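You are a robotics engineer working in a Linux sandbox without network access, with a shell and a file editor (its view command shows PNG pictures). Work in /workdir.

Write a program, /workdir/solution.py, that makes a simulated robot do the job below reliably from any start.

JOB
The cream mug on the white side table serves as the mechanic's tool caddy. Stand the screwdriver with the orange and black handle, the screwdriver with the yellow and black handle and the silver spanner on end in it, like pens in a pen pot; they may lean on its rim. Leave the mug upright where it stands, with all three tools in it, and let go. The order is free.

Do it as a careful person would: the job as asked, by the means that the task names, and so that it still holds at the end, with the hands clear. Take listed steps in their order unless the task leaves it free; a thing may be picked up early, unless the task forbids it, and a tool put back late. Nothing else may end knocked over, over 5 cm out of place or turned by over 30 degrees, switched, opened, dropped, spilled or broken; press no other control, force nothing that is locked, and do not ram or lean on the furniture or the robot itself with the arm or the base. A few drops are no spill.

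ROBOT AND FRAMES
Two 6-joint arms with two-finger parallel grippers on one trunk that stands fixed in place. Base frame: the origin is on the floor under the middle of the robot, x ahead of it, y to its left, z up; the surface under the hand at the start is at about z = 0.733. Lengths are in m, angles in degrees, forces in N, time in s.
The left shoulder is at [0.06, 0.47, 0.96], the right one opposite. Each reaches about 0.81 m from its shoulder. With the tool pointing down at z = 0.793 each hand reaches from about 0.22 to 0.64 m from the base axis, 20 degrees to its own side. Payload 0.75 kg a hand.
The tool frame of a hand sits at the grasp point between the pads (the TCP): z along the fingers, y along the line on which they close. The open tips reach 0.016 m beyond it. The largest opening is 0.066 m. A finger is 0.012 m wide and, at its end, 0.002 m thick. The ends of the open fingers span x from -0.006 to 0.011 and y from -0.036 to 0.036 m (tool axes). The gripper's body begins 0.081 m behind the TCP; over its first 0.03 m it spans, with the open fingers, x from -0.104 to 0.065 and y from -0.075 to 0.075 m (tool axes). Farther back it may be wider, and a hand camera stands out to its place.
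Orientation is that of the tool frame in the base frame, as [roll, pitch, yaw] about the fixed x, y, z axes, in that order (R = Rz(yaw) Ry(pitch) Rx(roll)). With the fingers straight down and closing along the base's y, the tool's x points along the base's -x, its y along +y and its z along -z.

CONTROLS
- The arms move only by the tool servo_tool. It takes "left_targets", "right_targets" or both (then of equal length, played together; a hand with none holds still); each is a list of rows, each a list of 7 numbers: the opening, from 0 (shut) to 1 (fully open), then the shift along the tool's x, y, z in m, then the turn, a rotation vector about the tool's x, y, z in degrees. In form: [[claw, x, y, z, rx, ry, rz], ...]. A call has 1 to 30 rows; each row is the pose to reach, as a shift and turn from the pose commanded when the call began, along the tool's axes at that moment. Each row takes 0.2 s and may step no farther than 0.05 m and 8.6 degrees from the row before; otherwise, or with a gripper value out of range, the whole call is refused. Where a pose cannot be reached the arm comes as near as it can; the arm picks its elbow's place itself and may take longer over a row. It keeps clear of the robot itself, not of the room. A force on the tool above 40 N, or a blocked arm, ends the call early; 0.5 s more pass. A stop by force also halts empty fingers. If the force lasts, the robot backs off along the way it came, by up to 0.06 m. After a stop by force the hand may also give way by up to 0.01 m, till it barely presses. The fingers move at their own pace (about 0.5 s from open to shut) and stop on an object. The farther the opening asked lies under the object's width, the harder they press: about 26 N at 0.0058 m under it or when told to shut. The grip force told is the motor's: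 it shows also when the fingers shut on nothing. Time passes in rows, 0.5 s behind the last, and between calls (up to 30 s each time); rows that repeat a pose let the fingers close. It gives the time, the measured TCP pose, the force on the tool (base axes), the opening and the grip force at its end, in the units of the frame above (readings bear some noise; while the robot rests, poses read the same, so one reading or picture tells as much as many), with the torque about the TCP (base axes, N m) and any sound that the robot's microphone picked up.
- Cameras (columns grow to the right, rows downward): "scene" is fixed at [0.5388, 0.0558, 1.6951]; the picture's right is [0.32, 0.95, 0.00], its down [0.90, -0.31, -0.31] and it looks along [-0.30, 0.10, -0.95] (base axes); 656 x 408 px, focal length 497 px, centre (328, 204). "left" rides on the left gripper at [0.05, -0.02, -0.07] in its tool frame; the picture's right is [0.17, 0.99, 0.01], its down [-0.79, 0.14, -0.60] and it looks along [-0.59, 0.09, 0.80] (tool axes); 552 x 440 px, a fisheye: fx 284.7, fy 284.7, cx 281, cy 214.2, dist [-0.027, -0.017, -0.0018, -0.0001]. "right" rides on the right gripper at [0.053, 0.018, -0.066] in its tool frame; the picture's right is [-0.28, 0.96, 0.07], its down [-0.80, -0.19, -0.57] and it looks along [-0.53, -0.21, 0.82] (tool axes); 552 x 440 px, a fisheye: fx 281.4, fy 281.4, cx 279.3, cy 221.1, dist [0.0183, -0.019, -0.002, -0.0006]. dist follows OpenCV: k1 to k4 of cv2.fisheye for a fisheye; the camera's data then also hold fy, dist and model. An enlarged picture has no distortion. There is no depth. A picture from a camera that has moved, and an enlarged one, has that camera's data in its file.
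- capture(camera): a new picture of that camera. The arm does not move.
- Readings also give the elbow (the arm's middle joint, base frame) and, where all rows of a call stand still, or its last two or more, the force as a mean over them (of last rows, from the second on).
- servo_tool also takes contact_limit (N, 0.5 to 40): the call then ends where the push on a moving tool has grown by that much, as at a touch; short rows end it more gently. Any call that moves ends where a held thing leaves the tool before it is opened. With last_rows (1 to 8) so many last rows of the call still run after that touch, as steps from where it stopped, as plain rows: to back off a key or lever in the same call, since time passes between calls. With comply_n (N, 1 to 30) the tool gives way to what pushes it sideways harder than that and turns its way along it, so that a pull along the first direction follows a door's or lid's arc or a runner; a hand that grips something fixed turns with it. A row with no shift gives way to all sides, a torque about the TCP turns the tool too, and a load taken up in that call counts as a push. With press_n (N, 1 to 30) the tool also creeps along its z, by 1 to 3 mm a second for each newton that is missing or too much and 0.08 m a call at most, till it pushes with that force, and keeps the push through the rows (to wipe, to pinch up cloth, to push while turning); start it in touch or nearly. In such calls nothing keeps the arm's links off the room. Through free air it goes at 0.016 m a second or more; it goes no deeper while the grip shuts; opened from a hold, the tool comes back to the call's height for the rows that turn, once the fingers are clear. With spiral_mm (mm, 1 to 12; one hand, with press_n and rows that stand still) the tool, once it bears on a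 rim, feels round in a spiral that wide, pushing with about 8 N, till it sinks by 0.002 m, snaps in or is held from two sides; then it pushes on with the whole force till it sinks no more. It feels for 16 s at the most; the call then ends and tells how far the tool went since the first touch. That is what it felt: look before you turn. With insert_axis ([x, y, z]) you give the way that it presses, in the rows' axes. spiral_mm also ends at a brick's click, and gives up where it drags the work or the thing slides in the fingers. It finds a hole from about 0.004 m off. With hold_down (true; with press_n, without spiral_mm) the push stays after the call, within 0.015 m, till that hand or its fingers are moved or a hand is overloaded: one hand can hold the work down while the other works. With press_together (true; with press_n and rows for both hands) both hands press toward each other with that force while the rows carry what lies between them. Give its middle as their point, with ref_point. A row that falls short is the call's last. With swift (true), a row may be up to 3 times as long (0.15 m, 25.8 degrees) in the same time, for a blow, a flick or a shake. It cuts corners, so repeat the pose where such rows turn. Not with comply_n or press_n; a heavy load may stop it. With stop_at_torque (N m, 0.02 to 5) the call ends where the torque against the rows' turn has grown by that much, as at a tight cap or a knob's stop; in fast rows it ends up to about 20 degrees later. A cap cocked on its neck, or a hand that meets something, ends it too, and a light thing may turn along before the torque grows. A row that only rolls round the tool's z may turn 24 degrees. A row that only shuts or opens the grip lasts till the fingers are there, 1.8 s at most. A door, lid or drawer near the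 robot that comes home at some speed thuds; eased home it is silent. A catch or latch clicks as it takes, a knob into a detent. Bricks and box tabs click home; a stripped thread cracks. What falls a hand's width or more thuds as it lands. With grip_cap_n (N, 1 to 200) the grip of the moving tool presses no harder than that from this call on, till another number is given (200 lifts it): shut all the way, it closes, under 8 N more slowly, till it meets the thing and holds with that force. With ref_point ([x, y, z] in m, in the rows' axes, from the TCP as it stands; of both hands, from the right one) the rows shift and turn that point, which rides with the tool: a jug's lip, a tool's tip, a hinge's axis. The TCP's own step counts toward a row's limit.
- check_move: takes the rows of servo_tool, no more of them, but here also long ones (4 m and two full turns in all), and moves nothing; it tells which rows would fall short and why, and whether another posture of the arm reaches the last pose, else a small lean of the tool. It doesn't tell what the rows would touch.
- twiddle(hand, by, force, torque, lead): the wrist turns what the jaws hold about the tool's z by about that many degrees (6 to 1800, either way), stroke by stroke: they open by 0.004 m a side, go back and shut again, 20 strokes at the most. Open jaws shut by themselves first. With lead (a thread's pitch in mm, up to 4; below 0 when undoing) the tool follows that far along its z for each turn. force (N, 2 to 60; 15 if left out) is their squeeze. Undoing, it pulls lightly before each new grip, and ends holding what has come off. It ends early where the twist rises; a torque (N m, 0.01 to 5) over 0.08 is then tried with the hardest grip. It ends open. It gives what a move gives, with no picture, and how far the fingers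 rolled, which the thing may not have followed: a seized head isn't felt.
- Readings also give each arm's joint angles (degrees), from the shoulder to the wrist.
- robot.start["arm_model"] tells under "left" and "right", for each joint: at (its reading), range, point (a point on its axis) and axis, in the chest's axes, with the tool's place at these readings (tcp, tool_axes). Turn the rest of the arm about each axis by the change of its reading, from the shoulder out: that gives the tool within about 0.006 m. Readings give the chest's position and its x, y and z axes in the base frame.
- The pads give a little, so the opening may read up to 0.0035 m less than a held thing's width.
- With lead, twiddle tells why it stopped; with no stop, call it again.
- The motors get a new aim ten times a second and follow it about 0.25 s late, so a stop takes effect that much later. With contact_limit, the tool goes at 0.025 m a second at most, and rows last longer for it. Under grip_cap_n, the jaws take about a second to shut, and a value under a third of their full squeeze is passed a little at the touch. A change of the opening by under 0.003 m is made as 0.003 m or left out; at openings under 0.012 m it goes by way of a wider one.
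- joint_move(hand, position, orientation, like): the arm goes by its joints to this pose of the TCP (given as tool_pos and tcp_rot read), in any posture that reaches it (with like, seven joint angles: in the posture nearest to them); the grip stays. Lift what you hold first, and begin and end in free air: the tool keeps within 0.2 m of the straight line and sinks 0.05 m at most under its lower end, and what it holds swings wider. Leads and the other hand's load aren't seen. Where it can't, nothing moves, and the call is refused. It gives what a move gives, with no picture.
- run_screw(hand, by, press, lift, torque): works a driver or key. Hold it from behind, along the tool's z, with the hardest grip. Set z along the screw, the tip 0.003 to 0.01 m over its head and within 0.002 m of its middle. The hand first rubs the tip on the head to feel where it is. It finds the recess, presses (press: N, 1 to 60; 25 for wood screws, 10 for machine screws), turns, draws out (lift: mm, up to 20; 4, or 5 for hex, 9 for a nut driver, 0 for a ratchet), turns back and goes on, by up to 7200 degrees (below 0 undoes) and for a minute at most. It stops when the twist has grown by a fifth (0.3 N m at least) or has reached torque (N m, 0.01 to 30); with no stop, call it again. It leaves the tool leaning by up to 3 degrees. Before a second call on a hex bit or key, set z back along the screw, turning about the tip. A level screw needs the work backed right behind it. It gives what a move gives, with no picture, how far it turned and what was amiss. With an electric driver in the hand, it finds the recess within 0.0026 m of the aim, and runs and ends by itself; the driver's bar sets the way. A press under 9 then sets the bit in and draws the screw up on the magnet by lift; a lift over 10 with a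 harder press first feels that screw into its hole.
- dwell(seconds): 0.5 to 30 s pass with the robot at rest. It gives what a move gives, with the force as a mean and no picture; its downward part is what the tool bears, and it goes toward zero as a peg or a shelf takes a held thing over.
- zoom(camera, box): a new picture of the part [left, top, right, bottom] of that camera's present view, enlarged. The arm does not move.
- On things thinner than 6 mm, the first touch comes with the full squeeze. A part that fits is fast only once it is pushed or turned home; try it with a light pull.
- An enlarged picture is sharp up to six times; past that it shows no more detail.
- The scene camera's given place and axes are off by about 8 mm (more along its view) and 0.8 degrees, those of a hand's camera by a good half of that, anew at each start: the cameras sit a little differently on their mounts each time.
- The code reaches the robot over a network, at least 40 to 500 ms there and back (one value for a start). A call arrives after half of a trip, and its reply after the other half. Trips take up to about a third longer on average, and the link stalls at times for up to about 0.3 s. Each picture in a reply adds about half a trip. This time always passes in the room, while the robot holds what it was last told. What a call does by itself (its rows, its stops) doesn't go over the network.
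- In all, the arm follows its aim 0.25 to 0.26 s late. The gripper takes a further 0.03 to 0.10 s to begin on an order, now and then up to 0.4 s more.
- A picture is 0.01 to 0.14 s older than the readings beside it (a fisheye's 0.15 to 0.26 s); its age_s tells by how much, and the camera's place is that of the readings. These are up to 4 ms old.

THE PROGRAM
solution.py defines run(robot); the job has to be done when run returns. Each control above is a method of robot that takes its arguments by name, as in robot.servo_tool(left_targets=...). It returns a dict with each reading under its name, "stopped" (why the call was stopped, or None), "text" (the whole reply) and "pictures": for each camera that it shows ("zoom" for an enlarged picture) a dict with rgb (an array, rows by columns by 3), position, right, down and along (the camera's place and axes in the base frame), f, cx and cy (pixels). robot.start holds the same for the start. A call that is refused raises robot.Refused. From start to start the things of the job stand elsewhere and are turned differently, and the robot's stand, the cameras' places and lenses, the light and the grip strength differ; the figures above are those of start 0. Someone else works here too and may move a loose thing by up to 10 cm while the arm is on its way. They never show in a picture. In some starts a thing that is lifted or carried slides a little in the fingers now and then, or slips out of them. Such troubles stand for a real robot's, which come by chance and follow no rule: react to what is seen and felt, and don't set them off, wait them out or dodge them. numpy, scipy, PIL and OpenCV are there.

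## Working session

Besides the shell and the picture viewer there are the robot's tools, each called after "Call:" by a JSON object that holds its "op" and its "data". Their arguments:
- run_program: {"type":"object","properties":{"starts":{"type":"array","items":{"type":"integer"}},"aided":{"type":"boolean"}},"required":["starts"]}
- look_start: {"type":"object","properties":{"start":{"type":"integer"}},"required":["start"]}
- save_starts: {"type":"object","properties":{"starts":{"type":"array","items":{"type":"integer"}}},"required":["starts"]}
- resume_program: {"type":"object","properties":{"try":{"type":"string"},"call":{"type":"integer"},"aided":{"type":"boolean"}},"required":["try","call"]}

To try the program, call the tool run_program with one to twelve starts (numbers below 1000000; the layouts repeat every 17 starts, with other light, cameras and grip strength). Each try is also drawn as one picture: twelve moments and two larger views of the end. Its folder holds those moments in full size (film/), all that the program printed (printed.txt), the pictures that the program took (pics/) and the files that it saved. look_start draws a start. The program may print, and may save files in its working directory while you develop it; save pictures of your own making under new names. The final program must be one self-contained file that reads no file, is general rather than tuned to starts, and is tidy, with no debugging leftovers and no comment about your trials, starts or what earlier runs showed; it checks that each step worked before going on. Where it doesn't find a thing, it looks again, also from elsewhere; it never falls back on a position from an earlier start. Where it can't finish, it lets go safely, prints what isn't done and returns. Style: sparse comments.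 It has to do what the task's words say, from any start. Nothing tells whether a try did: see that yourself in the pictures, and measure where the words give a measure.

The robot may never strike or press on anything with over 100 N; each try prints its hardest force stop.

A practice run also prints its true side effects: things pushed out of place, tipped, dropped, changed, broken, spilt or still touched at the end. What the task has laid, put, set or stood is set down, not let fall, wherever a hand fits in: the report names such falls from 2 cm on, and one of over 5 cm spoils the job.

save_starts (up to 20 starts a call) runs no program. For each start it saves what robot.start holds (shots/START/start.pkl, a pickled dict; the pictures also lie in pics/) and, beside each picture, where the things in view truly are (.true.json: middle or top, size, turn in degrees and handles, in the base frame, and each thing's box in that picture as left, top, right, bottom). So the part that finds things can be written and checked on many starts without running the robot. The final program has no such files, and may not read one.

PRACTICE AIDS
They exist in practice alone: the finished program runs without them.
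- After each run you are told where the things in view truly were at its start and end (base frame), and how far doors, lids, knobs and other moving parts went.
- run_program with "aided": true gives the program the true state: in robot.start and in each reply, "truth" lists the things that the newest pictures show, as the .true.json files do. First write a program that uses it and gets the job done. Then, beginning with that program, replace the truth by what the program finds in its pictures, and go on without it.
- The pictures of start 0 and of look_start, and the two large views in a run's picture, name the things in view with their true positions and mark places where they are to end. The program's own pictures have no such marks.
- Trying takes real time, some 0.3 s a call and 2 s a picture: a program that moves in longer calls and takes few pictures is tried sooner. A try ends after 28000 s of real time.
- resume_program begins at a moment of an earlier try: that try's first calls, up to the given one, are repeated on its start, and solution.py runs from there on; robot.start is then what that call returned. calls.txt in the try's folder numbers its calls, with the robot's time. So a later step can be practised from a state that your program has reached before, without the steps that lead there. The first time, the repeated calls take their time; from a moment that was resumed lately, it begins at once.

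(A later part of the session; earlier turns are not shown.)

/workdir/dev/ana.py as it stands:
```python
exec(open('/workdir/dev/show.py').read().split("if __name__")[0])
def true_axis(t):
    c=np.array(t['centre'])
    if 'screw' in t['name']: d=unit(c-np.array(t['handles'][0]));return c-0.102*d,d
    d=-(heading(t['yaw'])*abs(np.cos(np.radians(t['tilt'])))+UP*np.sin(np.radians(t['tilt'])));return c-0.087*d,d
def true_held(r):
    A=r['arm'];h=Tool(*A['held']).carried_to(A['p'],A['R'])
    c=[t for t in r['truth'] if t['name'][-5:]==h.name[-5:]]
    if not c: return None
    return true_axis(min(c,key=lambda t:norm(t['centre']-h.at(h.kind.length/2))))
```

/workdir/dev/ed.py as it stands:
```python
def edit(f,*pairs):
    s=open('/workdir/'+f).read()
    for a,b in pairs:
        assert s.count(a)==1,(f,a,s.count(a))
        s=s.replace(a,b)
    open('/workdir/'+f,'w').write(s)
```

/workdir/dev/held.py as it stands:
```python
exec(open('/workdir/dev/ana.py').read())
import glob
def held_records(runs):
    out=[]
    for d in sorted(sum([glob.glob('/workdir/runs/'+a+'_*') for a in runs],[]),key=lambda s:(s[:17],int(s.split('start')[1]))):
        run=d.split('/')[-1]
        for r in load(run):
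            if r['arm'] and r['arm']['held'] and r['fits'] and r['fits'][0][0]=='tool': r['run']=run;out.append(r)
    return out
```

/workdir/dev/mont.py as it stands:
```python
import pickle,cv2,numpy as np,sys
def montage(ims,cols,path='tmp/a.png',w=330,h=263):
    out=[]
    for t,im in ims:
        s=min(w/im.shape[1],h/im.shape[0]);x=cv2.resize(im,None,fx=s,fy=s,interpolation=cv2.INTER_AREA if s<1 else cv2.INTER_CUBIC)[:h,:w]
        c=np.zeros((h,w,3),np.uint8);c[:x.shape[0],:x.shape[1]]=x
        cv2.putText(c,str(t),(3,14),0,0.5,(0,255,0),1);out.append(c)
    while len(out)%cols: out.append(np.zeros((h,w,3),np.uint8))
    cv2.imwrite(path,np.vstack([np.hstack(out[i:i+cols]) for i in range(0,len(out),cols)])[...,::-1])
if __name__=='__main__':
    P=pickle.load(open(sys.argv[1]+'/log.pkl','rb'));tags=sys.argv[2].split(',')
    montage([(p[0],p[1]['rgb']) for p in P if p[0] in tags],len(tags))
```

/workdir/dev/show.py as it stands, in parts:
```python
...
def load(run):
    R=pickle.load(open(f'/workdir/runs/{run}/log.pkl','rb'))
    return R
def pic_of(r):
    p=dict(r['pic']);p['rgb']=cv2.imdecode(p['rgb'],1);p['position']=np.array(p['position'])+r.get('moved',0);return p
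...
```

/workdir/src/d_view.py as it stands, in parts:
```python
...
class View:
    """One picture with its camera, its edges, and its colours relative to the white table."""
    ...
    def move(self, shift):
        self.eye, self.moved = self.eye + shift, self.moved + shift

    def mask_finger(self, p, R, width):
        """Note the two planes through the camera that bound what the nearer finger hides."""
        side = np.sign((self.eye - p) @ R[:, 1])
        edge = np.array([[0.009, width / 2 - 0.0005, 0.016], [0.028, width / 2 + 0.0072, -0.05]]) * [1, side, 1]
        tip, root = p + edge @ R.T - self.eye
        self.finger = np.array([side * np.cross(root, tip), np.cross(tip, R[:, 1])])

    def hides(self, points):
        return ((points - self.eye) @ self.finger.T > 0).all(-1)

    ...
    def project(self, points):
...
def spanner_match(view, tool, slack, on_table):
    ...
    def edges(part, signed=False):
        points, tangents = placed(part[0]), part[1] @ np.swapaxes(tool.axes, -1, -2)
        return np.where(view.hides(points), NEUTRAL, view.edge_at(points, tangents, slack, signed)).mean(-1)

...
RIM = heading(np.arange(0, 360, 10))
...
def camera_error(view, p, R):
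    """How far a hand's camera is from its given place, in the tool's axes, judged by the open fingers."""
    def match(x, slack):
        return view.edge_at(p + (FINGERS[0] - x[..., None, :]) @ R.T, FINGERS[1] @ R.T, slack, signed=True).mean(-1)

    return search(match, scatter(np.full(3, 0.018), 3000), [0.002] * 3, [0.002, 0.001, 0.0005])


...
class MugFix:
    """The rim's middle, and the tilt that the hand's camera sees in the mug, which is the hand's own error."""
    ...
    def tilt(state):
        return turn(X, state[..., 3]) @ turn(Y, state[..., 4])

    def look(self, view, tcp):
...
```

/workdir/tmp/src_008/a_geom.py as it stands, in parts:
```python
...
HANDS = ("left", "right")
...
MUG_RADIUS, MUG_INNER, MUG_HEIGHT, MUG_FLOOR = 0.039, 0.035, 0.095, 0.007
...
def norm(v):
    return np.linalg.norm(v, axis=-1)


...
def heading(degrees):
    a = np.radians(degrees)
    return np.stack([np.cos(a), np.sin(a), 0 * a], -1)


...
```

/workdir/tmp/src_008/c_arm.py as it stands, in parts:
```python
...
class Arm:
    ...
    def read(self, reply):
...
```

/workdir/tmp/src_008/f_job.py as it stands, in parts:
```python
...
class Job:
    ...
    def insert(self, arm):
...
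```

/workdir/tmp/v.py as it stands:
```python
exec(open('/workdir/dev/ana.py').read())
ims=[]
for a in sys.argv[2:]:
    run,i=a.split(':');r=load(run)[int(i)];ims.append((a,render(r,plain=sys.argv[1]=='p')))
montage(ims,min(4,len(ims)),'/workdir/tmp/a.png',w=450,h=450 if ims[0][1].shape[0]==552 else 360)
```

```bash
cd /workdir && sed -n 1,80p runs/008_start12/log.txt | cut -c1-190; python dev/show.py 008_start12 0,2,7,8,9,10,11,12 4 all
```

```text
   0.0 SURVEY
   7.7   pic 0 survey capture scene
   7.7       TRUE mug [492. 148. 742.]
   7.7     mug 0.82 [493.8 154.7 731.7]
   7.7   pic 1 survey/close_up zoom scene
   7.7     handle -100
   7.7     lying spanne 0.66 [505.3 257.8 733. ] 166
   7.7     standing spanne 0.08 lean 34 to -40
   7.7     lying yellow 0.81 [289.2  32.7 733.3] 113
   7.7     standing yellow 0.41 lean 13 to -43
   7.7     lying orange 0.81 [538.9  -1.3 731. ] 178
   7.7     standing orange 0.41 lean 13 to -43
   7.7 PICK left spanner s0.130 A pitch -13 roll 0 sw 0
  21.5   travel left [-26  27  86   3  54 166] err [4.1 4.3 1.8] w 0.0659
  21.5   pic 2 pick capture left
  21.5     fit spanne 0.61 moved [ 0.  14.2  3.1] hand [-95.9  21.  131.7] tip [-138.6   23.6  121.5]
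  23.9   line left [457.4 255.  875.8] err [-0.4  0.7 -2.7] q [-30  19 102   6  47 156] F [17.0, -9.3, -2.9] w 0.0659
  26.2   line left [457.4 255.  779.7] err [1.1 0.4 1.8] q [-30  30 106   8  32 154] F [3.6, -3.3, 6.1] w 0.0659
  26.2   pic 3 pick capture left
  26.2     fit spanne 0.58 moved [ 0.4 -8.5 -1.3] hand [-8.3 -7.9 42. ] tip [-51.2  -8.1  32.3]
  28.1   line left [458.6 263.4 766.6] err [0.  0.2 0.4] q [-29  31 107   8  29 155] F [2.9, -3.7, 5.5] w 0.0359
  29.3   line left [458.6 263.4 761.8] err [ 2.4 -1.3  1.2] q [-29  32 107   8  29 155] F [-14.0, 6.3, 6.0] w 0.0359
  32.5   press moved [  0.3   0.1 -12.4] F [-16.2, 7.7, 9.6] z 750.6
  35.5   grip (0.0,) 0.0122 z 751.1
  35.5   correct [-1.2 -2.7  1.4]
  37.4   line left [463.  260.9 791.1] err [ 2.8 -1.9  0.3] q [-29  29 106   7  32 156] F [-3.6, 0.5, -11.0] w 0.0122
  37.4   pic 4 pick capture left
  37.4     fit spanne 0.60 moved [ 1.1  0.5 -2.3] hand [-6.4  0.5 13.5] tip [-49.2   0.3   2.9]
  37.4 LAY left
  40.9   travel left [-33  22 113  16  37 120] err [ 1.4  2.  -1.2] w 0.0122
  42.5   line left [420.  273.6 765.5] err [ 1.8 -2.8  3.6] q [-34  28 114  20  30 116] F [3.2, -2.5, 5.7] w 0.0122
  45.6   press moved [ -0.1   0.2 -18.3] F [0.4, -1.0, 7.9] z 750.8
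  48.0   grip (0.036,) 0.0338 z 750.4
  50.5   line left [420.  273.6 810.5] err [-0.5 -1.3 -1.6] q [-34  22 113  16  37 119] F [-2.4, 2.4, -10.8] w 0.0365
  50.5 SURVEY
  57.4   pic 5 survey capture scene
  57.4       TRUE mug [492. 148. 742.]
  57.4     mug 0.82 [492.8 151.7 733. ]
  57.4   pic 6 survey/close_up zoom scene
  57.4     handle -100
  57.4     lying spanne 0.66 [464.6 278.8 736.9] -169
  57.4     standing spanne 0.06 lean 33 to -67
  57.4     lying yellow 0.81 [288.1  29.9 733.5] 113
  57.4     standing yellow 0.45 lean 12 to -42
  57.4     lying orange 0.82 [537.9  -4.  731.7] 178
  57.4     standing orange 0.45 lean 12 to -42
  57.4 PICK left spanner s0.055 A pitch 17 roll 0 sw 0
  68.0   travel left [-18  50  57  -8  88 153] err [ 2.   3.  -0.4] w 0.0659
  68.0   pic 7 pick capture left
  68.0     fit spanne 0.59 moved [-1.2  6.   3.3] hand [-9.4  8.3 96.8] tip [-123.6   14.4  129.8]
  70.2   line left [502.4 280.1 816.7] err [-1.2  1.1 -1.9] q [-19  45  69  -9  80 149] F [25.3, -8.1, -6.1] w 0.0659
  71.8   line left [502.4 280.1 782.9] err [-1.   0.4 -0.1] q [-20  48  70  -9  77 150] F [4.6, -0.8, 5.0] w 0.0659
  71.8   pic 8 pick capture left
  71.8     fit spanne -0.00 moved [ 0.1 -0.   0. ] hand [ 8.9  0.8 40.3] tip [-104.9    1.    75.3]
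  71.8 SETBACK the spanner is not where it was pick
  74.9   line left [502.4 280.1 825.3] err [-0.  -1.5  0.5] q [-20  45  68 -10  82 149] F [-4.3, 0.8, -9.3] w 0.0659
  74.9 SURVEY
  81.6   pic 9 survey capture scene
  81.6       TRUE mug [492. 148. 742.]
  81.6     mug 0.80 [492.8 151.6 732.8]
  81.6   pic 10 survey/close_up zoom scene
  81.6     handle -100
  81.6     lying spanne 0.57 [483.6 212.7 737.2] -157
  81.6     standing spanne 0.10 lean 34 to -40
  81.6     lying yellow 0.81 [288.1  29.9 733.7] 113
  81.6     standing yellow 0.39 lean 14 to -59
  81.6     lying orange 0.82 [537.8  -4.  731.5] 179
  81.6     standing orange 0.39 lean 14 to -59
  81.6 PICK left spanner s0.055 A pitch 23 roll 4 sw 0
  90.7   travel left [-18  60  38 -18  97 140] err [6.9 1.2 1.7] w 0.0659
  90.7   pic 11 pick capture left
  90.7     fit spanne 0.60 moved [1.5 4.4 4.8] hand [-14.7   0.8 105.4] tip [-125.4    7.1  148.4]
  92.8   STOP servo_tool stopped in row 3 (left hand): the force on the tool passed its limit at 40 N (the readings are from after the stop); the commanded pose is now the mea
  92.8   line left [516.6 228.5 819.8] err [35.  17.4 13. ] q [-18  59  40 -18  95 139] F [-33.9, 10.6, 0.0] w 0.0659
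  92.8 SETBACK stopped in row 3 (left hand): the force on the tool passed its limit at 40 N (the readings are from after the stop); the commanded pose is now the measured one pick
  94.6   line left [516.4 229.  828.1] err [ -1.1   2.6 -11.1] q [-20  52  57 -20  86 138] F [30.0, -9.8, -5.8] w 0.0659
  94.6 SURVEY
 101.1   pic 12 survey capture scene
 101.1       TRUE mug [492. 148. 742.]
 101.1     mug 0.81 [492.7 151.6 732.6]
```

View /workdir/tmp/a.png

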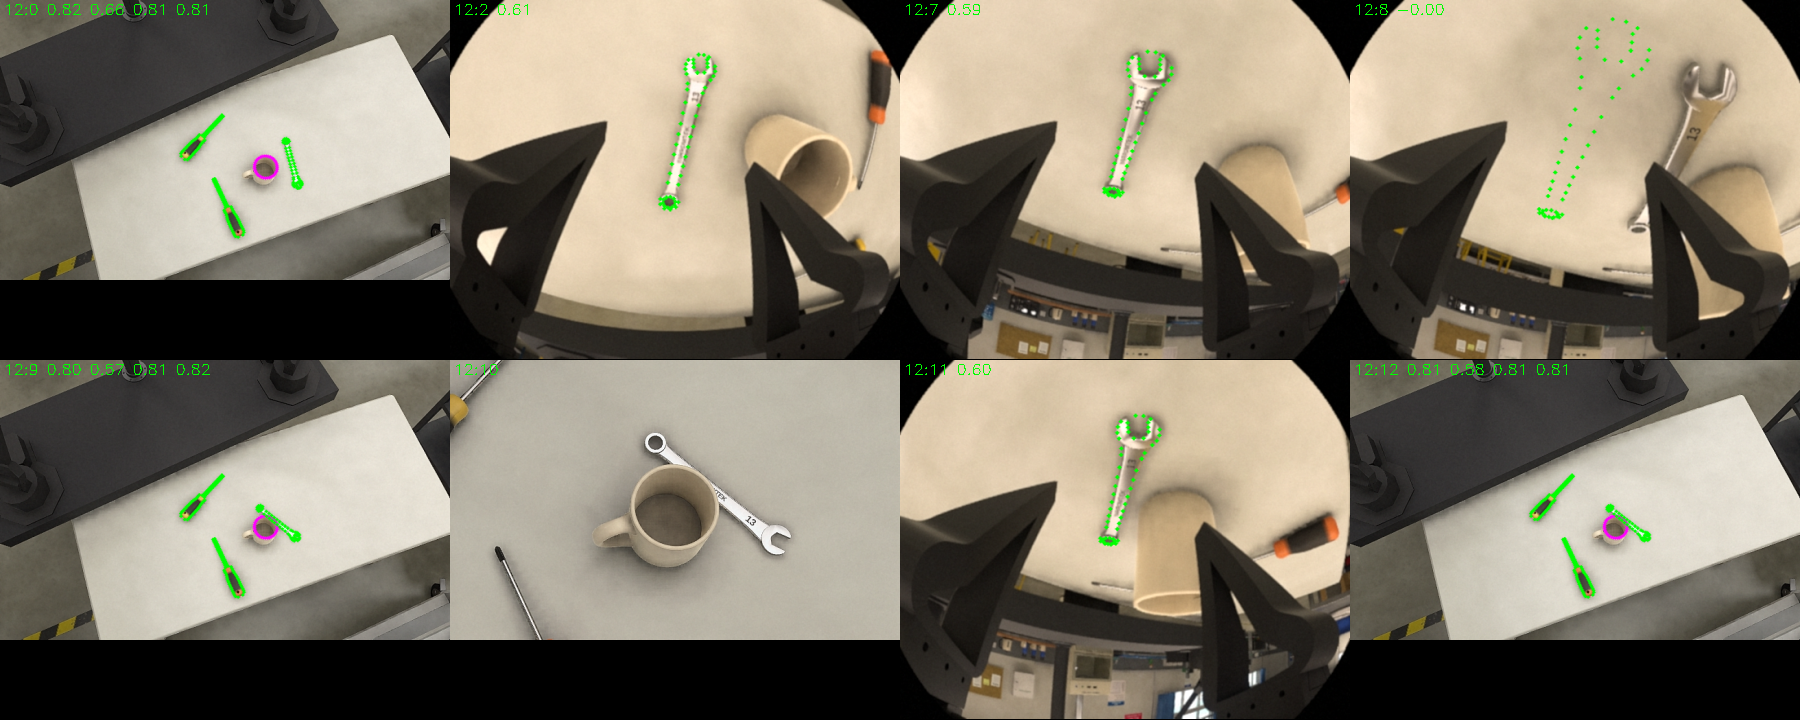

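```bash
cd /workdir && python - <<'P'
import sys;sys.path.insert(0,'dev')
from ed import edit
edit('src/d_view.py',('view.hides(points), NEUTRAL,','view.hides(points), 0.6,'))
P
cat > tmp/t.py <<'P'
exec(open('/workdir/dev/held.py').read())
H=[r for r in held_records(['008']) if len(r['fits'])>1];rng=np.random.default_rng(1)
for k,r in enumerate(H):
    if k%2!=int(sys.argv[1]): continue
    first=k==0 or H[k-1]['i']!=r['i']-1
    if first: continue
    A=r['arm'];v=View(pic_of(r),r['white']);v.mask_finger(A['p'],A['R'],A['width']);m=r['fits'][1]
    o='%2s:%2d %s true %.2f hid %.2f ratio %.2f |'%(r['run'][9:],r['i'],r['fits'][0][1][:3],m[2],h:=v.hides(m[1][:3]+MUG_INNER*RIM).mean(),m[2]/(1.001-h))
    for d in (0.035,0.05,0.05,0.07,0.09):
        fix=MugFix(np.zeros(3));fix.state=m[4].copy();fix.state[:3]+=d*heading(rng.uniform(0,360));fix.doubt=np.array([0.007,0.007,0.006,1.5,1.5]);s0=fix.state.copy()
        h=v.hides(A['p']+fix.tilt(s0)@(s0[:3]-A['p'])+MUG_INNER*RIM).mean()
        val=fix.look(v,A['p']);o+=' %5.2f h%.1f e%2.0f |'%(val,h,norm((fix.state-m[4])[:3])*1e3)
    print(o)
P
(python tmp/t.py 0 > tmp/h1.txt & python tmp/t.py 1 > tmp/h2.txt; wait); cat tmp/h1.txt tmp/h2.txt | sort -n
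```

```text
 0:11 spa true 0.05 hid 1.00 ratio 49.34 | -0.06 h0.6 e35 | -0.00 h1.0 e50 |  0.00 h1.0 e50 | -0.00 h1.0 e70 | -0.14 h0.2 e90 |
 0:12 spa true 0.20 hid 0.67 ratio 0.61 |  0.03 h0.4 e35 | -0.00 h1.0 e50 | -0.03 h0.9 e50 | -0.00 h1.0 e70 | -0.07 h0.0 e90 |
 0:30 yel true 0.32 hid 0.03 ratio 0.33 |  0.22 h0.0 e10 |  0.03 h0.6 e50 |  0.03 h0.0 e50 | -0.07 h0.0 e70 |  0.00 h1.0 e90 |
 0:31 yel true 0.24 hid 0.36 ratio 0.37 |  0.02 h0.0 e35 |  0.03 h0.8 e50 | -0.01 h0.0 e50 | -0.02 h0.0 e70 | -0.00 h1.0 e90 |
 0:44 ora true 0.10 hid 0.25 ratio 0.13 |  0.01 h0.4 e35 | -0.00 h0.0 e50 | -0.12 h0.0 e50 | -0.01 h0.6 e70 | -0.16 h0.0 e90 |
 0:45 ora true 0.08 hid 0.14 ratio 0.09 |  0.04 h0.3 e35 | -0.01 h0.0 e50 | -0.09 h0.0 e50 |  0.00 h0.6 e70 | -0.14 h0.0 e90 |
 2:10 spa true 0.51 hid 0.00 ratio 0.51 |  0.39 h0.0 e 1 |  0.26 h0.0 e 1 | -0.02 h0.0 e50 | -0.13 h0.0 e70 | -0.01 h0.0 e90 |
 2:11 spa true 0.38 hid 0.00 ratio 0.38 |  0.26 h0.0 e 1 | -0.08 h0.0 e50 | -0.00 h0.0 e50 | -0.08 h0.0 e70 | -0.01 h0.0 e90 |
 2:24 yel true 0.52 hid 0.00 ratio 0.52 |  0.40 h0.0 e 1 | -0.15 h0.0 e50 | -0.03 h0.0 e50 | -0.02 h0.0 e70 | -0.00 h0.0 e90 |
 2:25 yel true 0.43 hid 0.00 ratio 0.43 |  0.31 h0.0 e 1 | -0.09 h0.0 e50 |  0.02 h0.0 e50 |  0.01 h0.1 e70 | -0.00 h0.4 e90 |
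 2:38 ora true 0.32 hid 0.00 ratio 0.32 |  0.23 h0.0 e11 |  0.04 h0.0 e50 | -0.07 h0.0 e50 | -0.05 h0.0 e70 | -0.00 h0.0 e90 |
 2:39 ora true 0.30 hid 0.00 ratio 0.30 |  0.18 h0.0 e 3 |  0.02 h0.0 e50 | -0.06 h0.0 e50 | -0.04 h0.0 e70 | -0.00 h0.4 e90 |
 3:11 spa true 0.31 hid 0.39 ratio 0.50 |  0.20 h0.0 e 3 | -0.04 h0.5 e50 | -0.09 h0.3 e50 | -0.00 h1.0 e70 | -0.06 h0.2 e90 |
 3:12 spa true 0.38 hid 0.42 ratio 0.64 |  0.04 h0.0 e35 | -0.04 h0.5 e50 | -0.00 h0.4 e50 | -0.10 h1.0 e70 | -0.07 h0.1 e90 |
 3:20 yel true 0.29 hid 0.00 ratio 0.29 |  0.18 h0.0 e 2 | -0.01 h0.2 e50 | -0.06 h0.0 e50 | -0.05 h0.0 e70 | -0.00 h0.6 e90 |
 3:21 yel true 0.28 hid 0.00 ratio 0.28 |  0.16 h0.0 e 1 |  0.01 h0.3 e50 | -0.04 h0.0 e50 | -0.05 h0.0 e70 | -0.00 h0.7 e90 |
 3:29 ora true 0.23 hid 0.00 ratio 0.23 |  0.13 h0.0 e35 | -0.03 h0.0 e50 | -0.07 h0.0 e50 |  0.01 h0.4 e70 | -0.03 h0.0 e90 |
 3:30 ora true 0.25 hid 0.00 ratio 0.25 |  0.12 h0.0 e35 | -0.01 h0.0 e50 | -0.05 h0.0 e50 | -0.01 h0.6 e70 | -0.01 h0.0 e90 |
 5: 6 spa true 0.07 hid 1.00 ratio 73.20 | -0.00 h1.0 e35 | -0.00 h1.0 e50 | -0.05 h0.6 e50 | -0.01 h0.8 e70 | -0.03 h0.1 e90 |
 5: 7 spa true 0.10 hid 0.69 ratio 0.34 | -0.00 h1.0 e35 | -0.00 h1.0 e50 | -0.02 h0.4 e50 | -0.09 h0.4 e70 |  0.00 h0.0 e90 |
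 5:25 yel true 0.34 hid 0.00 ratio 0.34 |  0.23 h0.0 e 2 |  0.11 h0.0 e50 |  0.03 h0.5 e50 | -0.07 h0.0 e70 | -0.00 h1.0 e90 |
 5:26 yel true 0.26 hid 0.03 ratio 0.27 |  0.14 h0.0 e35 | -0.05 h0.0 e50 |  0.01 h0.6 e50 | -0.06 h0.0 e70 | -0.00 h1.0 e90 |
 5:39 ora true 0.24 hid 0.00 ratio 0.24 |  0.12 h0.3 e35 |  0.05 h0.3 e50 |  0.05 h0.3 e50 |  0.00 h0.5 e70 | -0.20 h0.0 e90 |
 5:40 ora true 0.20 hid 0.00 ratio 0.20 |  0.09 h0.4 e35 |  0.01 h0.5 e50 |  0.01 h0.5 e50 |  0.00 h0.7 e70 | -0.14 h0.0 e90 |
 6: 6 spa true 0.27 hid 0.58 ratio 0.64 |  0.15 h1.0 e 4 | -0.00 h0.8 e50 | -0.08 h0.0 e50 | -0.04 h0.0 e70 | -0.05 h0.0 e90 |
 6: 7 spa true 0.33 hid 0.53 ratio 0.70 | -0.00 h0.9 e35 | -0.06 h0.5 e50 | -0.01 h0.0 e50 |  0.03 h0.0 e70 | -0.10 h0.0 e90 |
 6:20 yel true 0.41 hid 0.00 ratio 0.41 |  0.29 h0.0 e 2 | -0.02 h0.0 e50 | -0.17 h0.0 e50 | -0.18 h0.0 e70 | -0.00 h0.0 e90 |
 6:21 yel true 0.39 hid 0.00 ratio 0.39 |  0.26 h0.0 e 0 |  0.02 h0.0 e50 | -0.12 h0.0 e50 | -0.09 h0.0 e70 | -0.00 h0.0 e90 |
 6:33 ora true 0.37 hid 0.00 ratio 0.37 |  0.26 h0.0 e 4 | -0.03 h0.0 e50 | -0.10 h0.0 e50 | -0.03 h0.0 e70 | -0.02 h0.0 e90 |
 6:34 ora true 0.31 hid 0.00 ratio 0.31 |  0.20 h0.0 e 2 | -0.01 h0.0 e50 | -0.06 h0.0 e50 | -0.01 h0.0 e70 | -0.01 h0.0 e90 |
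10:11 spa true 0.21 hid 0.61 ratio 0.53 | -0.03 h0.3 e35 | -0.03 h0.8 e50 | -0.02 h0.1 e50 | -0.10 h0.1 e70 | -0.00 h0.0 e90 |
10:12 spa true 0.18 hid 0.56 ratio 0.40 |  0.02 h0.2 e35 | -0.06 h0.7 e50 |  0.02 h0.0 e50 | -0.06 h0.0 e70 | -0.02 h0.0 e90 |
10:20 yel true 0.44 hid 0.00 ratio 0.44 |  0.33 h0.0 e 3 |  0.02 h0.3 e50 |  0.22 h0.0 e 6 |  0.01 h0.3 e70 | -0.11 h0.0 e90 |
10:21 yel true 0.32 hid 0.00 ratio 0.32 |  0.19 h0.0 e 1 |  0.01 h0.5 e50 |  0.06 h0.0 e50 |  0.01 h0.5 e70 | -0.07 h0.0 e90 |
10:34 ora true 0.30 hid 0.00 ratio 0.30 |  0.19 h0.3 e 9 |  0.03 h0.4 e50 | -0.01 h0.2 e50 | -0.21 h0.0 e70 | -0.08 h0.0 e90 |
10:35 ora true 0.24 hid 0.14 ratio 0.28 |  0.12 h0.5 e35 |  0.02 h0.5 e50 | -0.01 h0.3 e50 | -0.15 h0.0 e70 | -0.02 h0.0 e90 |
11: 6 spa true 0.28 hid 0.61 ratio 0.71 |  0.17 h0.6 e 3 | -0.08 h0.6 e50 | -0.10 h0.0 e50 | -0.00 h1.0 e70 | -0.14 h0.0 e90 |
11: 7 spa true 0.30 hid 0.53 ratio 0.64 |  0.19 h0.6 e 1 | -0.11 h0.5 e50 |  0.02 h0.0 e50 | -0.00 h1.0 e70 | -0.07 h0.0 e90 |
11:20 yel true 0.33 hid 0.00 ratio 0.33 |  0.21 h0.0 e 2 | -0.02 h0.2 e50 | -0.10 h0.0 e50 | -0.13 h0.0 e70 | -0.09 h0.0 e90 |
11:21 yel true 0.32 hid 0.00 ratio 0.32 |  0.20 h0.0 e 1 |  0.01 h0.2 e50 | -0.09 h0.0 e50 | -0.10 h0.0 e70 | -0.04 h0.0 e90 |
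11:38 ora true 0.28 hid 0.00 ratio 0.28 |  0.22 h0.0 e 8 | -0.07 h0.0 e50 |  0.03 h0.0 e50 |  0.06 h0.0 e70 |  0.00 h0.5 e90 |
11:39 ora true 0.27 hid 0.00 ratio 0.26 |  0.16 h0.0 e 2 | -0.02 h0.0 e50 |  0.03 h0.4 e50 |  0.02 h0.0 e70 |  0.00 h0.8 e90 |
12:18 spa true 0.27 hid 0.28 ratio 0.37 |  0.17 h0.5 e 4 | -0.11 h0.0 e50 |  0.00 h0.8 e50 | -0.06 h0.4 e70 |  0.00 h1.0 e90 |
12:19 spa true 0.33 hid 0.31 ratio 0.48 |  0.21 h0.6 e 1 | -0.09 h0.0 e50 | -0.01 h0.8 e50 | -0.10 h0.2 e70 | -0.05 h1.0 e90 |
12:27 yel true 0.38 hid 0.00 ratio 0.38 |  0.32 h0.0 e 6 | -0.01 h0.0 e50 | -0.02 h0.0 e50 | -0.14 h0.0 e70 | -0.09 h0.0 e90 |
12:28 yel true 0.39 hid 0.00 ratio 0.39 |  0.28 h0.0 e 2 | -0.01 h0.0 e50 | -0.02 h0.2 e50 | -0.10 h0.0 e70 | -0.07 h0.0 e90 |
12:41 ora true 0.39 hid 0.00 ratio 0.39 |  0.28 h0.0 e 2 | -0.07 h0.0 e50 | -0.13 h0.0 e50 | -0.06 h0.0 e70 | -0.15 h0.0 e90 |
12:42 ora true 0.32 hid 0.00 ratio 0.32 |  0.20 h0.0 e 1 | -0.04 h0.0 e50 | -0.08 h0.0 e50 | -0.03 h0.0 e70 | -0.10 h0.0 e90 |
13: 6 spa true 0.33 hid 0.25 ratio 0.44 |  0.24 h0.0 e 4 |  0.01 h0.7 e50 | -0.04 h0.4 e50 |  0.04 h0.0 e70 |  0.01 h0.0 e90 |
13: 7 spa true 0.19 hid 0.31 ratio 0.27 |  0.07 h0.0 e35 | -0.03 h0.8 e50 | -0.01 h0.5 e50 |  0.02 h0.0 e70 | -0.00 h0.0 e90 |
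13:15 yel true 0.66 hid 0.00 ratio 0.66 |  0.56 h0.0 e 2 |  0.43 h0.0 e 2 |  0.43 h0.0 e 3 | -0.08 h0.0 e70 | -0.04 h0.0 e90 |
13:16 yel true 0.50 hid 0.00 ratio 0.50 |  0.38 h0.0 e 1 |  0.04 h0.0 e50 | -0.01 h0.0 e50 | -0.05 h0.0 e70 | -0.02 h0.0 e90 |
13:29 ora true 0.30 hid 0.00 ratio 0.30 |  0.22 h0.0 e 9 |  0.03 h0.0 e50 | -0.00 h0.0 e50 | -0.03 h0.0 e70 | -0.05 h0.0 e90 |
13:30 ora true 0.30 hid 0.00 ratio 0.30 |  0.05 h0.0 e35 |  0.01 h0.0 e50 |  0.03 h0.2 e50 | -0.01 h0.0 e70 | -0.00 h0.2 e90 |
14: 6 spa true 0.47 hid 0.00 ratio 0.47 |  0.35 h0.3 e 2 | -0.08 h0.0 e50 |  0.03 h0.4 e50 | -0.07 h0.4 e70 | -0.00 h0.0 e90 |
14: 7 spa true 0.31 hid 0.00 ratio 0.30 |  0.17 h0.4 e 8 | -0.00 h0.2 e50 | -0.01 h0.6 e50 | -0.08 h0.3 e70 | -0.01 h0.0 e90 |
14:15 yel true 0.41 hid 0.00 ratio 0.41 |  0.30 h0.0 e 4 |  0.06 h0.0 e50 |  0.17 h0.0 e 4 | -0.04 h0.0 e70 | -0.01 h0.0 e90 |
14:16 yel true 0.36 hid 0.00 ratio 0.36 |  0.25 h0.0 e 3 |  0.04 h0.0 e50 | -0.13 h0.0 e50 | -0.04 h0.0 e70 |  0.00 h0.0 e90 |
14:33 ora true 0.46 hid 0.00 ratio 0.46 |  0.34 h0.0 e 3 | -0.03 h0.0 e50 | -0.01 h0.0 e50 | -0.10 h0.0 e70 | -0.02 h0.0 e90 |
14:34 ora true 0.42 hid 0.00 ratio 0.42 |  0.30 h0.0 e 1 | -0.04 h0.0 e50 |  0.05 h0.0 e50 | -0.03 h0.0 e70 | -0.01 h0.0 e90 |
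15:13 spa true 0.35 hid 0.00 ratio 0.35 |  0.24 h0.3 e 2 | -0.08 h0.0 e50 | -0.11 h0.0 e50 | -0.06 h0.5 e70 | -0.00 h0.4 e90 |
15:14 spa true 0.18 hid 0.00 ratio 0.18 |  0.07 h0.4 e35 | -0.03 h0.0 e50 | -0.09 h0.0 e50 | -0.10 h0.3 e70 | -0.00 h0.6 e90 |
15:22 yel true 0.51 hid 0.00 ratio 0.51 |  0.40 h0.0 e 1 | -0.14 h0.0 e50 | -0.14 h0.0 e50 | -0.16 h0.0 e70 | -0.00 h0.0 e90 |
15:23 yel true 0.44 hid 0.00 ratio 0.44 |  0.31 h0.0 e 1 | -0.12 h0.0 e50 | -0.08 h0.0 e50 | -0.11 h0.0 e70 | -0.00 h0.4 e90 |
15:36 ora true 0.34 hid 0.00 ratio 0.34 |  0.25 h0.0 e 9 |  0.03 h0.0 e50 |  0.00 h0.0 e50 |  0.00 h0.0 e70 |  0.00 h0.0 e90 |
15:37 ora true 0.26 hid 0.00 ratio 0.26 |  0.14 h0.0 e35 |  0.01 h0.2 e50 |  0.01 h0.0 e50 |  0.00 h0.0 e70 |  0.01 h0.0 e90 |
16:15 spa true 0.45 hid 0.00 ratio 0.45 |  0.33 h0.0 e 5 |  0.22 h0.0 e 6 |  0.00 h0.0 e50 | -0.18 h0.0 e70 | -0.00 h0.2 e90 |
16:16 spa true 0.34 hid 0.00 ratio 0.34 |  0.22 h0.0 e 2 |  0.01 h0.0 e50 | -0.01 h0.3 e50 | -0.13 h0.0 e70 | -0.00 h0.5 e90 |
16:29 yel true 0.36 hid 0.00 ratio 0.36 |  0.25 h0.0 e 2 | -0.02 h0.0 e50 | -0.05 h0.0 e50 | -0.02 h0.0 e70 | -0.00 h0.0 e90 |
16:30 yel true 0.37 hid 0.00 ratio 0.37 |  0.00 h0.0 e35 | -0.02 h0.0 e50 |  0.13 h0.0 e50 | -0.02 h0.0 e70 |  0.00 h0.0 e90 |
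16:43 ora true 0.33 hid 0.00 ratio 0.33 |  0.22 h0.0 e 6 | -0.01 h0.0 e50 | -0.07 h0.0 e50 | -0.04 h0.0 e70 | -0.27 h0.0 e90 |
16:44 ora true 0.34 hid 0.00 ratio 0.34 |  0.22 h0.0 e 1 |  0.02 h0.0 e50 | -0.02 h0.0 e50 |  0.00 h0.0 e70 | -0.20 h0.0 e90 |
```

```bash
cd /workdir && python tmp/v.py f 008_start0:43 008_start0:44 008_start0:45 008_start0:46 008_start3:28 008_start5:5 008_start0:10 008_start12:45
```

```text
(no output)
```

View /workdir/tmp/a.png

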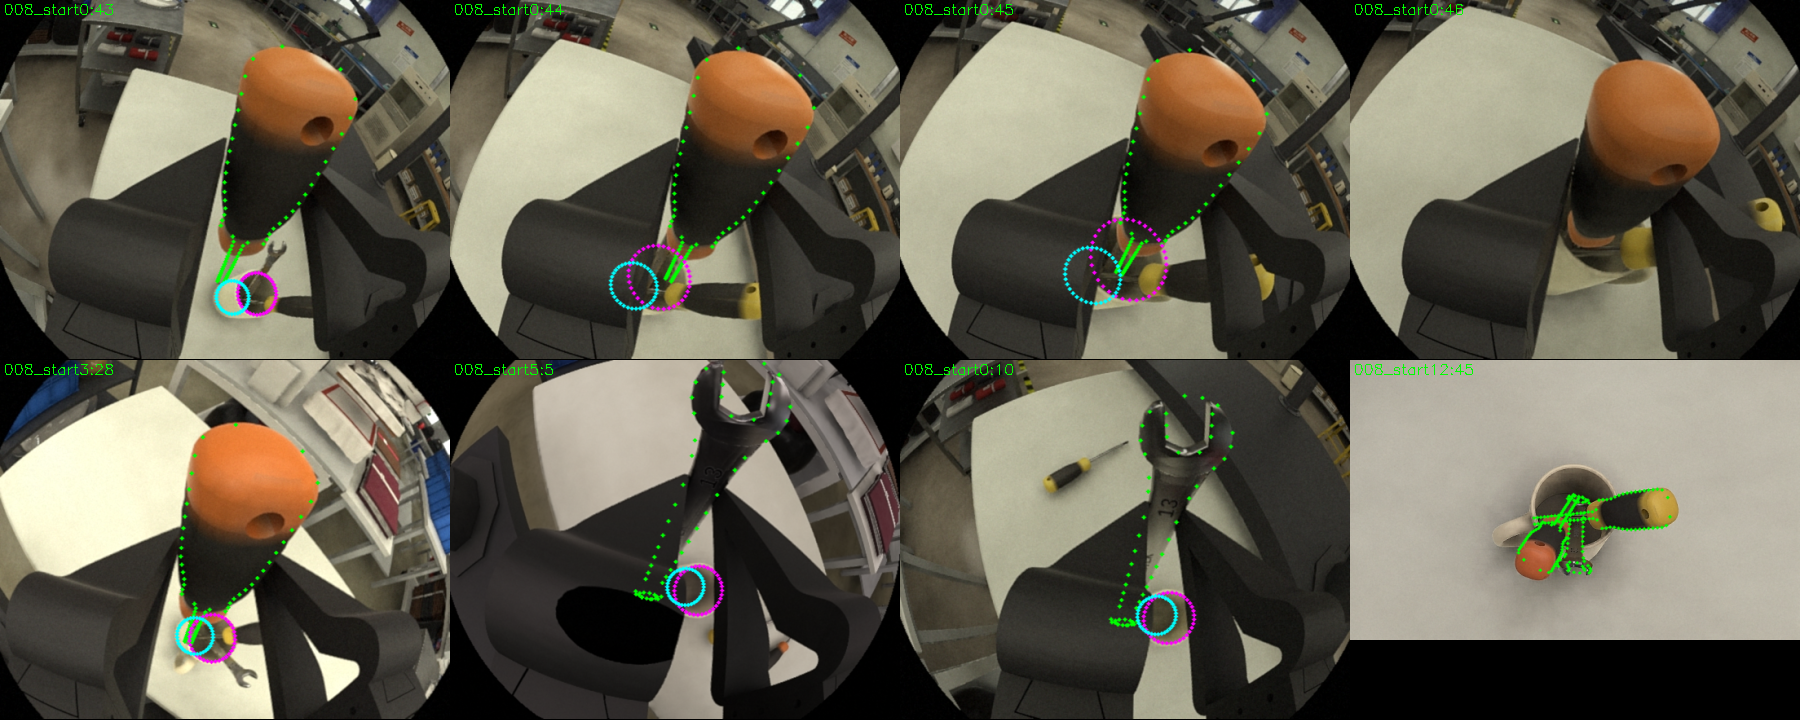

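Call:
{"op": "save_starts", "data": {"starts": [20,21,22,23,24,25,26,27,28,29,30,31,32,33,34,35,36,37,38,39]}}

```text
shots/20: start.pkl, pics/000_scene.true.json, pics/000_right.true.json, pics/000_left.true.json
shots/21: start.pkl, pics/000_scene.true.json, pics/000_right.true.json, pics/000_left.true.json
shots/22: start.pkl, pics/000_scene.true.json, pics/000_right.true.json, pics/000_left.true.json
shots/23: start.pkl, pics/000_scene.true.json, pics/000_right.true.json, pics/000_left.true.json
shots/24: start.pkl, pics/000_scene.true.json, pics/000_right.true.json, pics/000_left.true.json
shots/25: start.pkl, pics/000_scene.true.json, pics/000_right.true.json, pics/000_left.true.json
shots/26: start.pkl, pics/000_scene.true.json, pics/000_right.true.json, pics/000_left.true.json
shots/27: start.pkl, pics/000_scene.true.json, pics/000_right.true.json, pics/000_left.true.json
shots/28: start.pkl, pics/000_scene.true.json, pics/000_right.true.json, pics/000_left.true.json
shots/29: start.pkl, pics/000_scene.true.json, pics/000_right.true.json, pics/000_left.true.json
shots/30: start.pkl, pics/000_scene.true.json, pics/000_right.true.json, pics/000_left.true.json
shots/31: start.pkl, pics/000_scene.true.json, pics/000_right.true.json, pics/000_left.true.json
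shots/32: start.pkl, pics/000_scene.true.json, pics/000_right.true.json, pics/000_left.true.json
shots/33: start.pkl, pics/000_scene.true.json, pics/000_right.true.json, pics/000_left.true.json
shots/34: start.pkl, pics/000_scene.true.json, pics/000_right.true.json, pics/000_left.true.json
shots/35: start.pkl, pics/000_scene.true.json, pics/000_right.true.json, pics/000_left.true.json
shots/36: start.pkl, pics/000_scene.true.json, pics/000_right.true.json, pics/000_left.true.json
shots/37: start.pkl, pics/000_scene.true.json, pics/000_right.true.json, pics/000_left.true.json
shots/38: start.pkl, pics/000_scene.true.json, pics/000_right.true.json, pics/000_left.true.json
shots/39: start.pkl, pics/000_scene.true.json, pics/000_right.true.json, pics/000_left.true.json
```

```bash
cd /workdir && python - <<'P'
exec(open('/workdir/dev/common.py').read())
for k in range(40):
    S=pickle.load(open(f'shots/{k}/start.pkl','rb'));o='%2d'%k
    for h in HANDS:
        v=View(S['pictures'][h]);p=np.array(S[h+'_tool_pos']);R=Rotation.from_euler('xyz',S[h+'_tcp_rot'],degrees=True).as_matrix()
        e,m=camera_error(v,p,R);c=(v.eye-p)@R+e;v.move(R@e)
        o+=' | %s %.2f cam %s err %s tip px %s'%(h[0],m,(c*1e3).round().astype(int),(e*1e3).round().astype(int),v.project(p+R@[-0.153,0,0.035]).round().astype(int))
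    print(o)
P
```

```text
 0 | l 0.86 cam [ 53 -21 -67] err [ 2 -2  2] tip px [266 345] | r 0.83 cam [ 50  14 -65] err [-4 -4  2] tip px [344 362]
 1 | l 0.88 cam [ 54 -18 -74] err [-2 -1 -4] tip px [190 365] | r 0.86 cam [ 50   9 -66] err [ 1 -5  2] tip px [352 366]
 2 | l 0.85 cam [ 54  -8 -73] err [ 4  2 -4] tip px [224 342] | r 0.87 cam [ 57  14 -72] err [ 2  3 -1] tip px [353 348]
 3 | l 0.84 cam [ 53 -15 -71] err [ 7 -4 -6] tip px [223 386] | r 0.86 cam [ 47  17 -61] err [-4  1 10] tip px [355 352]
 4 | l 0.86 cam [ 50 -16 -65] err [0 2 0] tip px [219 364] | r 0.87 cam [ 43   5 -64] err [-6 -3  3] tip px [304 363]
 5 | l 0.88 cam [ 45 -20 -61] err [-7 -3  4] tip px [233 311] | r 0.84 cam [ 53  18 -62] err [1 4 6] tip px [313 340]
 6 | l 0.84 cam [ 47 -18 -69] err [ 0 -2 -1] tip px [220 355] | r 0.86 cam [ 55   5 -60] err [ 0 -5  8] tip px [327 365]
 7 | l 0.84 cam [ 50  -9 -72] err [-2  2 -4] tip px [245 337] | r 0.83 cam [ 48  19 -67] err [-2 -1  4] tip px [312 334]
 8 | l 0.85 cam [ 49  -9 -64] err [-3  1  4] tip px [233 383] | r 0.86 cam [ 57  10 -66] err [ 3 -3  1] tip px [345 362]
 9 | l 0.83 cam [ 54 -17 -61] err [0 0 4] tip px [231 363] | r 0.87 cam [ 48  22 -62] err [2 5 4] tip px [309 334]
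10 | l 0.85 cam [ 55 -21 -65] err [ 4 -1  0] tip px [254 347] | r 0.86 cam [ 65  16 -75] err [10 -1 -4] tip px [330 327]
11 | l 0.86 cam [ 47 -19 -69] err [ 1  1 -3] tip px [256 335] | r 0.88 cam [ 41  11 -64] err [-6  1  2] tip px [338 358]
12 | l 0.88 cam [ 54 -14 -69] err [ 1  0 -1] tip px [226 337] | r 0.81 cam [ 52  15 -70] err [ 4 -2 -3] tip px [315 336]
13 | l 0.87 cam [ 53 -16 -79] err [ 2 -3 -9] tip px [208 325] | r 0.87 cam [ 55  13 -64] err [3 2 2] tip px [327 347]
14 | l 0.86 cam [ 55  -9 -75] err [ 2  1 -6] tip px [230 353] | r 0.85 cam [ 49  10 -75] err [-4 -3 -4] tip px [332 341]
15 | l 0.88 cam [ 57  -5 -67] err [4 2 1] tip px [189 321] | r 0.86 cam [ 54  17 -65] err [1 0 2] tip px [321 343]
16 | l 0.88 cam [ 52  -4 -71] err [ 0  4 -5] tip px [219 320] | r 0.82 cam [ 45  17 -65] err [-6  2  3] tip px [293 336]
17 | l 0.77 cam [ 54 -11 -70] err [-4  2  0] tip px [250 356] | r 0.84 cam [ 62  10 -77] err [ 8 -1 -5] tip px [325 337]
18 | l 0.88 cam [ 42 -12 -61] err [-7  3  4] tip px [215 312] | r 0.83 cam [ 44  11 -53] err [-7 -2 13] tip px [313 346]
19 | l 0.81 cam [ 43  -9 -67] err [ 0  5 -3] tip px [244 329] | r 0.83 cam [ 52  12 -64] err [-2 -1  2] tip px [357 320]
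20 | l 0.85 cam [ 51  -5 -69] err [ 0  3 -3] tip px [240 329] | r 0.86 cam [ 48  18 -68] err [0 3 1] tip px [322 338]
21 | l 0.80 cam [ 46 -15 -61] err [-4  4  5] tip px [217 318] | r 0.83 cam [ 50  18 -69] err [-3 -2  3] tip px [314 317]
22 | l 0.88 cam [ 58  -9 -77] err [ 6 -1 -7] tip px [210 366] | r 0.88 cam [ 47  17 -68] err [-7  3  2] tip px [325 315]
23 | l 0.84 cam [ 60 -10 -73] err [ 7  5 -7] tip px [232 364] | r 0.82 cam [ 51  12 -63] err [-6 -2  8] tip px [349 364]
24 | l 0.83 cam [ 59  -9 -74] err [ 6  0 -7] tip px [218 315] | r 0.86 cam [ 59  16 -74] err [ 4 -1 -3] tip px [346 366]
25 | l 0.87 cam [ 51 -17 -63] err [-3 -2  7] tip px [245 356] | r 0.85 cam [ 51  20 -69] err [-5  3  1] tip px [306 354]
26 | l 0.87 cam [ 55 -16 -78] err [  0   0 -16] tip px [220 339] | r 0.84 cam [ 58  22 -77] err [ 3  2 -5] tip px [303 365]
27 | l 0.87 cam [ 49 -10 -61] err [-1 -2  6] tip px [230 331] | r 0.86 cam [ 50  14 -68] err [ 1 -1 -1] tip px [323 368]
28 | l 0.87 cam [ 61 -18 -78] err [ 6 -1 -7] tip px [245 346] | r 0.85 cam [ 40   9 -60] err [-10   0   7] tip px [325 332]
29 | l 0.82 cam [ 43 -20 -60] err [-3 -1  7] tip px [254 348] | r 0.87 cam [ 36  17 -58] err [-10   1  10] tip px [314 356]
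30 | l 0.88 cam [ 45 -13 -67] err [-2 -1 -2] tip px [206 317] | r 0.86 cam [ 52  15 -69] err [ 5 -1  0] tip px [315 309]
31 | l 0.88 cam [ 47  -8 -58] err [0 0 7] tip px [246 334] | r 0.88 cam [ 57  14 -76] err [-1  5 -5] tip px [346 324]
32 | l 0.86 cam [ 50 -18 -62] err [-1  2  3] tip px [234 347] | r 0.89 cam [ 46   7 -64] err [-4 -1  3] tip px [326 363]
33 | l 0.87 cam [ 62 -12 -66] err [ 8 -2 -2] tip px [221 373] | r 0.87 cam [ 51  16 -68] err [-1  0  2] tip px [337 350]
34 | l 0.87 cam [ 46 -11 -65] err [0 6 1] tip px [224 363] | r 0.84 cam [ 47  10 -71] err [-1  0 -1] tip px [315 357]
35 | l 0.87 cam [ 57  -9 -68] err [2 2 1] tip px [234 327] | r 0.87 cam [ 47  18 -68] err [ 1  0 -1] tip px [315 316]
36 | l 0.85 cam [ 54 -11 -68] err [ 3  1 -1] tip px [199 343] | r 0.84 cam [ 46   4 -65] err [-4 -6  3] tip px [348 339]
37 | l 0.86 cam [ 54 -15 -74] err [-2  0 -5] tip px [241 320] | r 0.86 cam [ 53  17 -75] err [ 3  1 -5] tip px [290 341]
38 | l 0.87 cam [ 49 -12 -70] err [-6 -1 -4] tip px [247 357] | r 0.65 cam [ 43  18 -64] err [-5  1  8] tip px [321 356]
39 | l 0.84 cam [ 47 -14 -64] err [-2  0  2] tip px [212 338] | r 0.82 cam [ 52   9 -74] err [-1  0 -8] tip px [303 335]
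```

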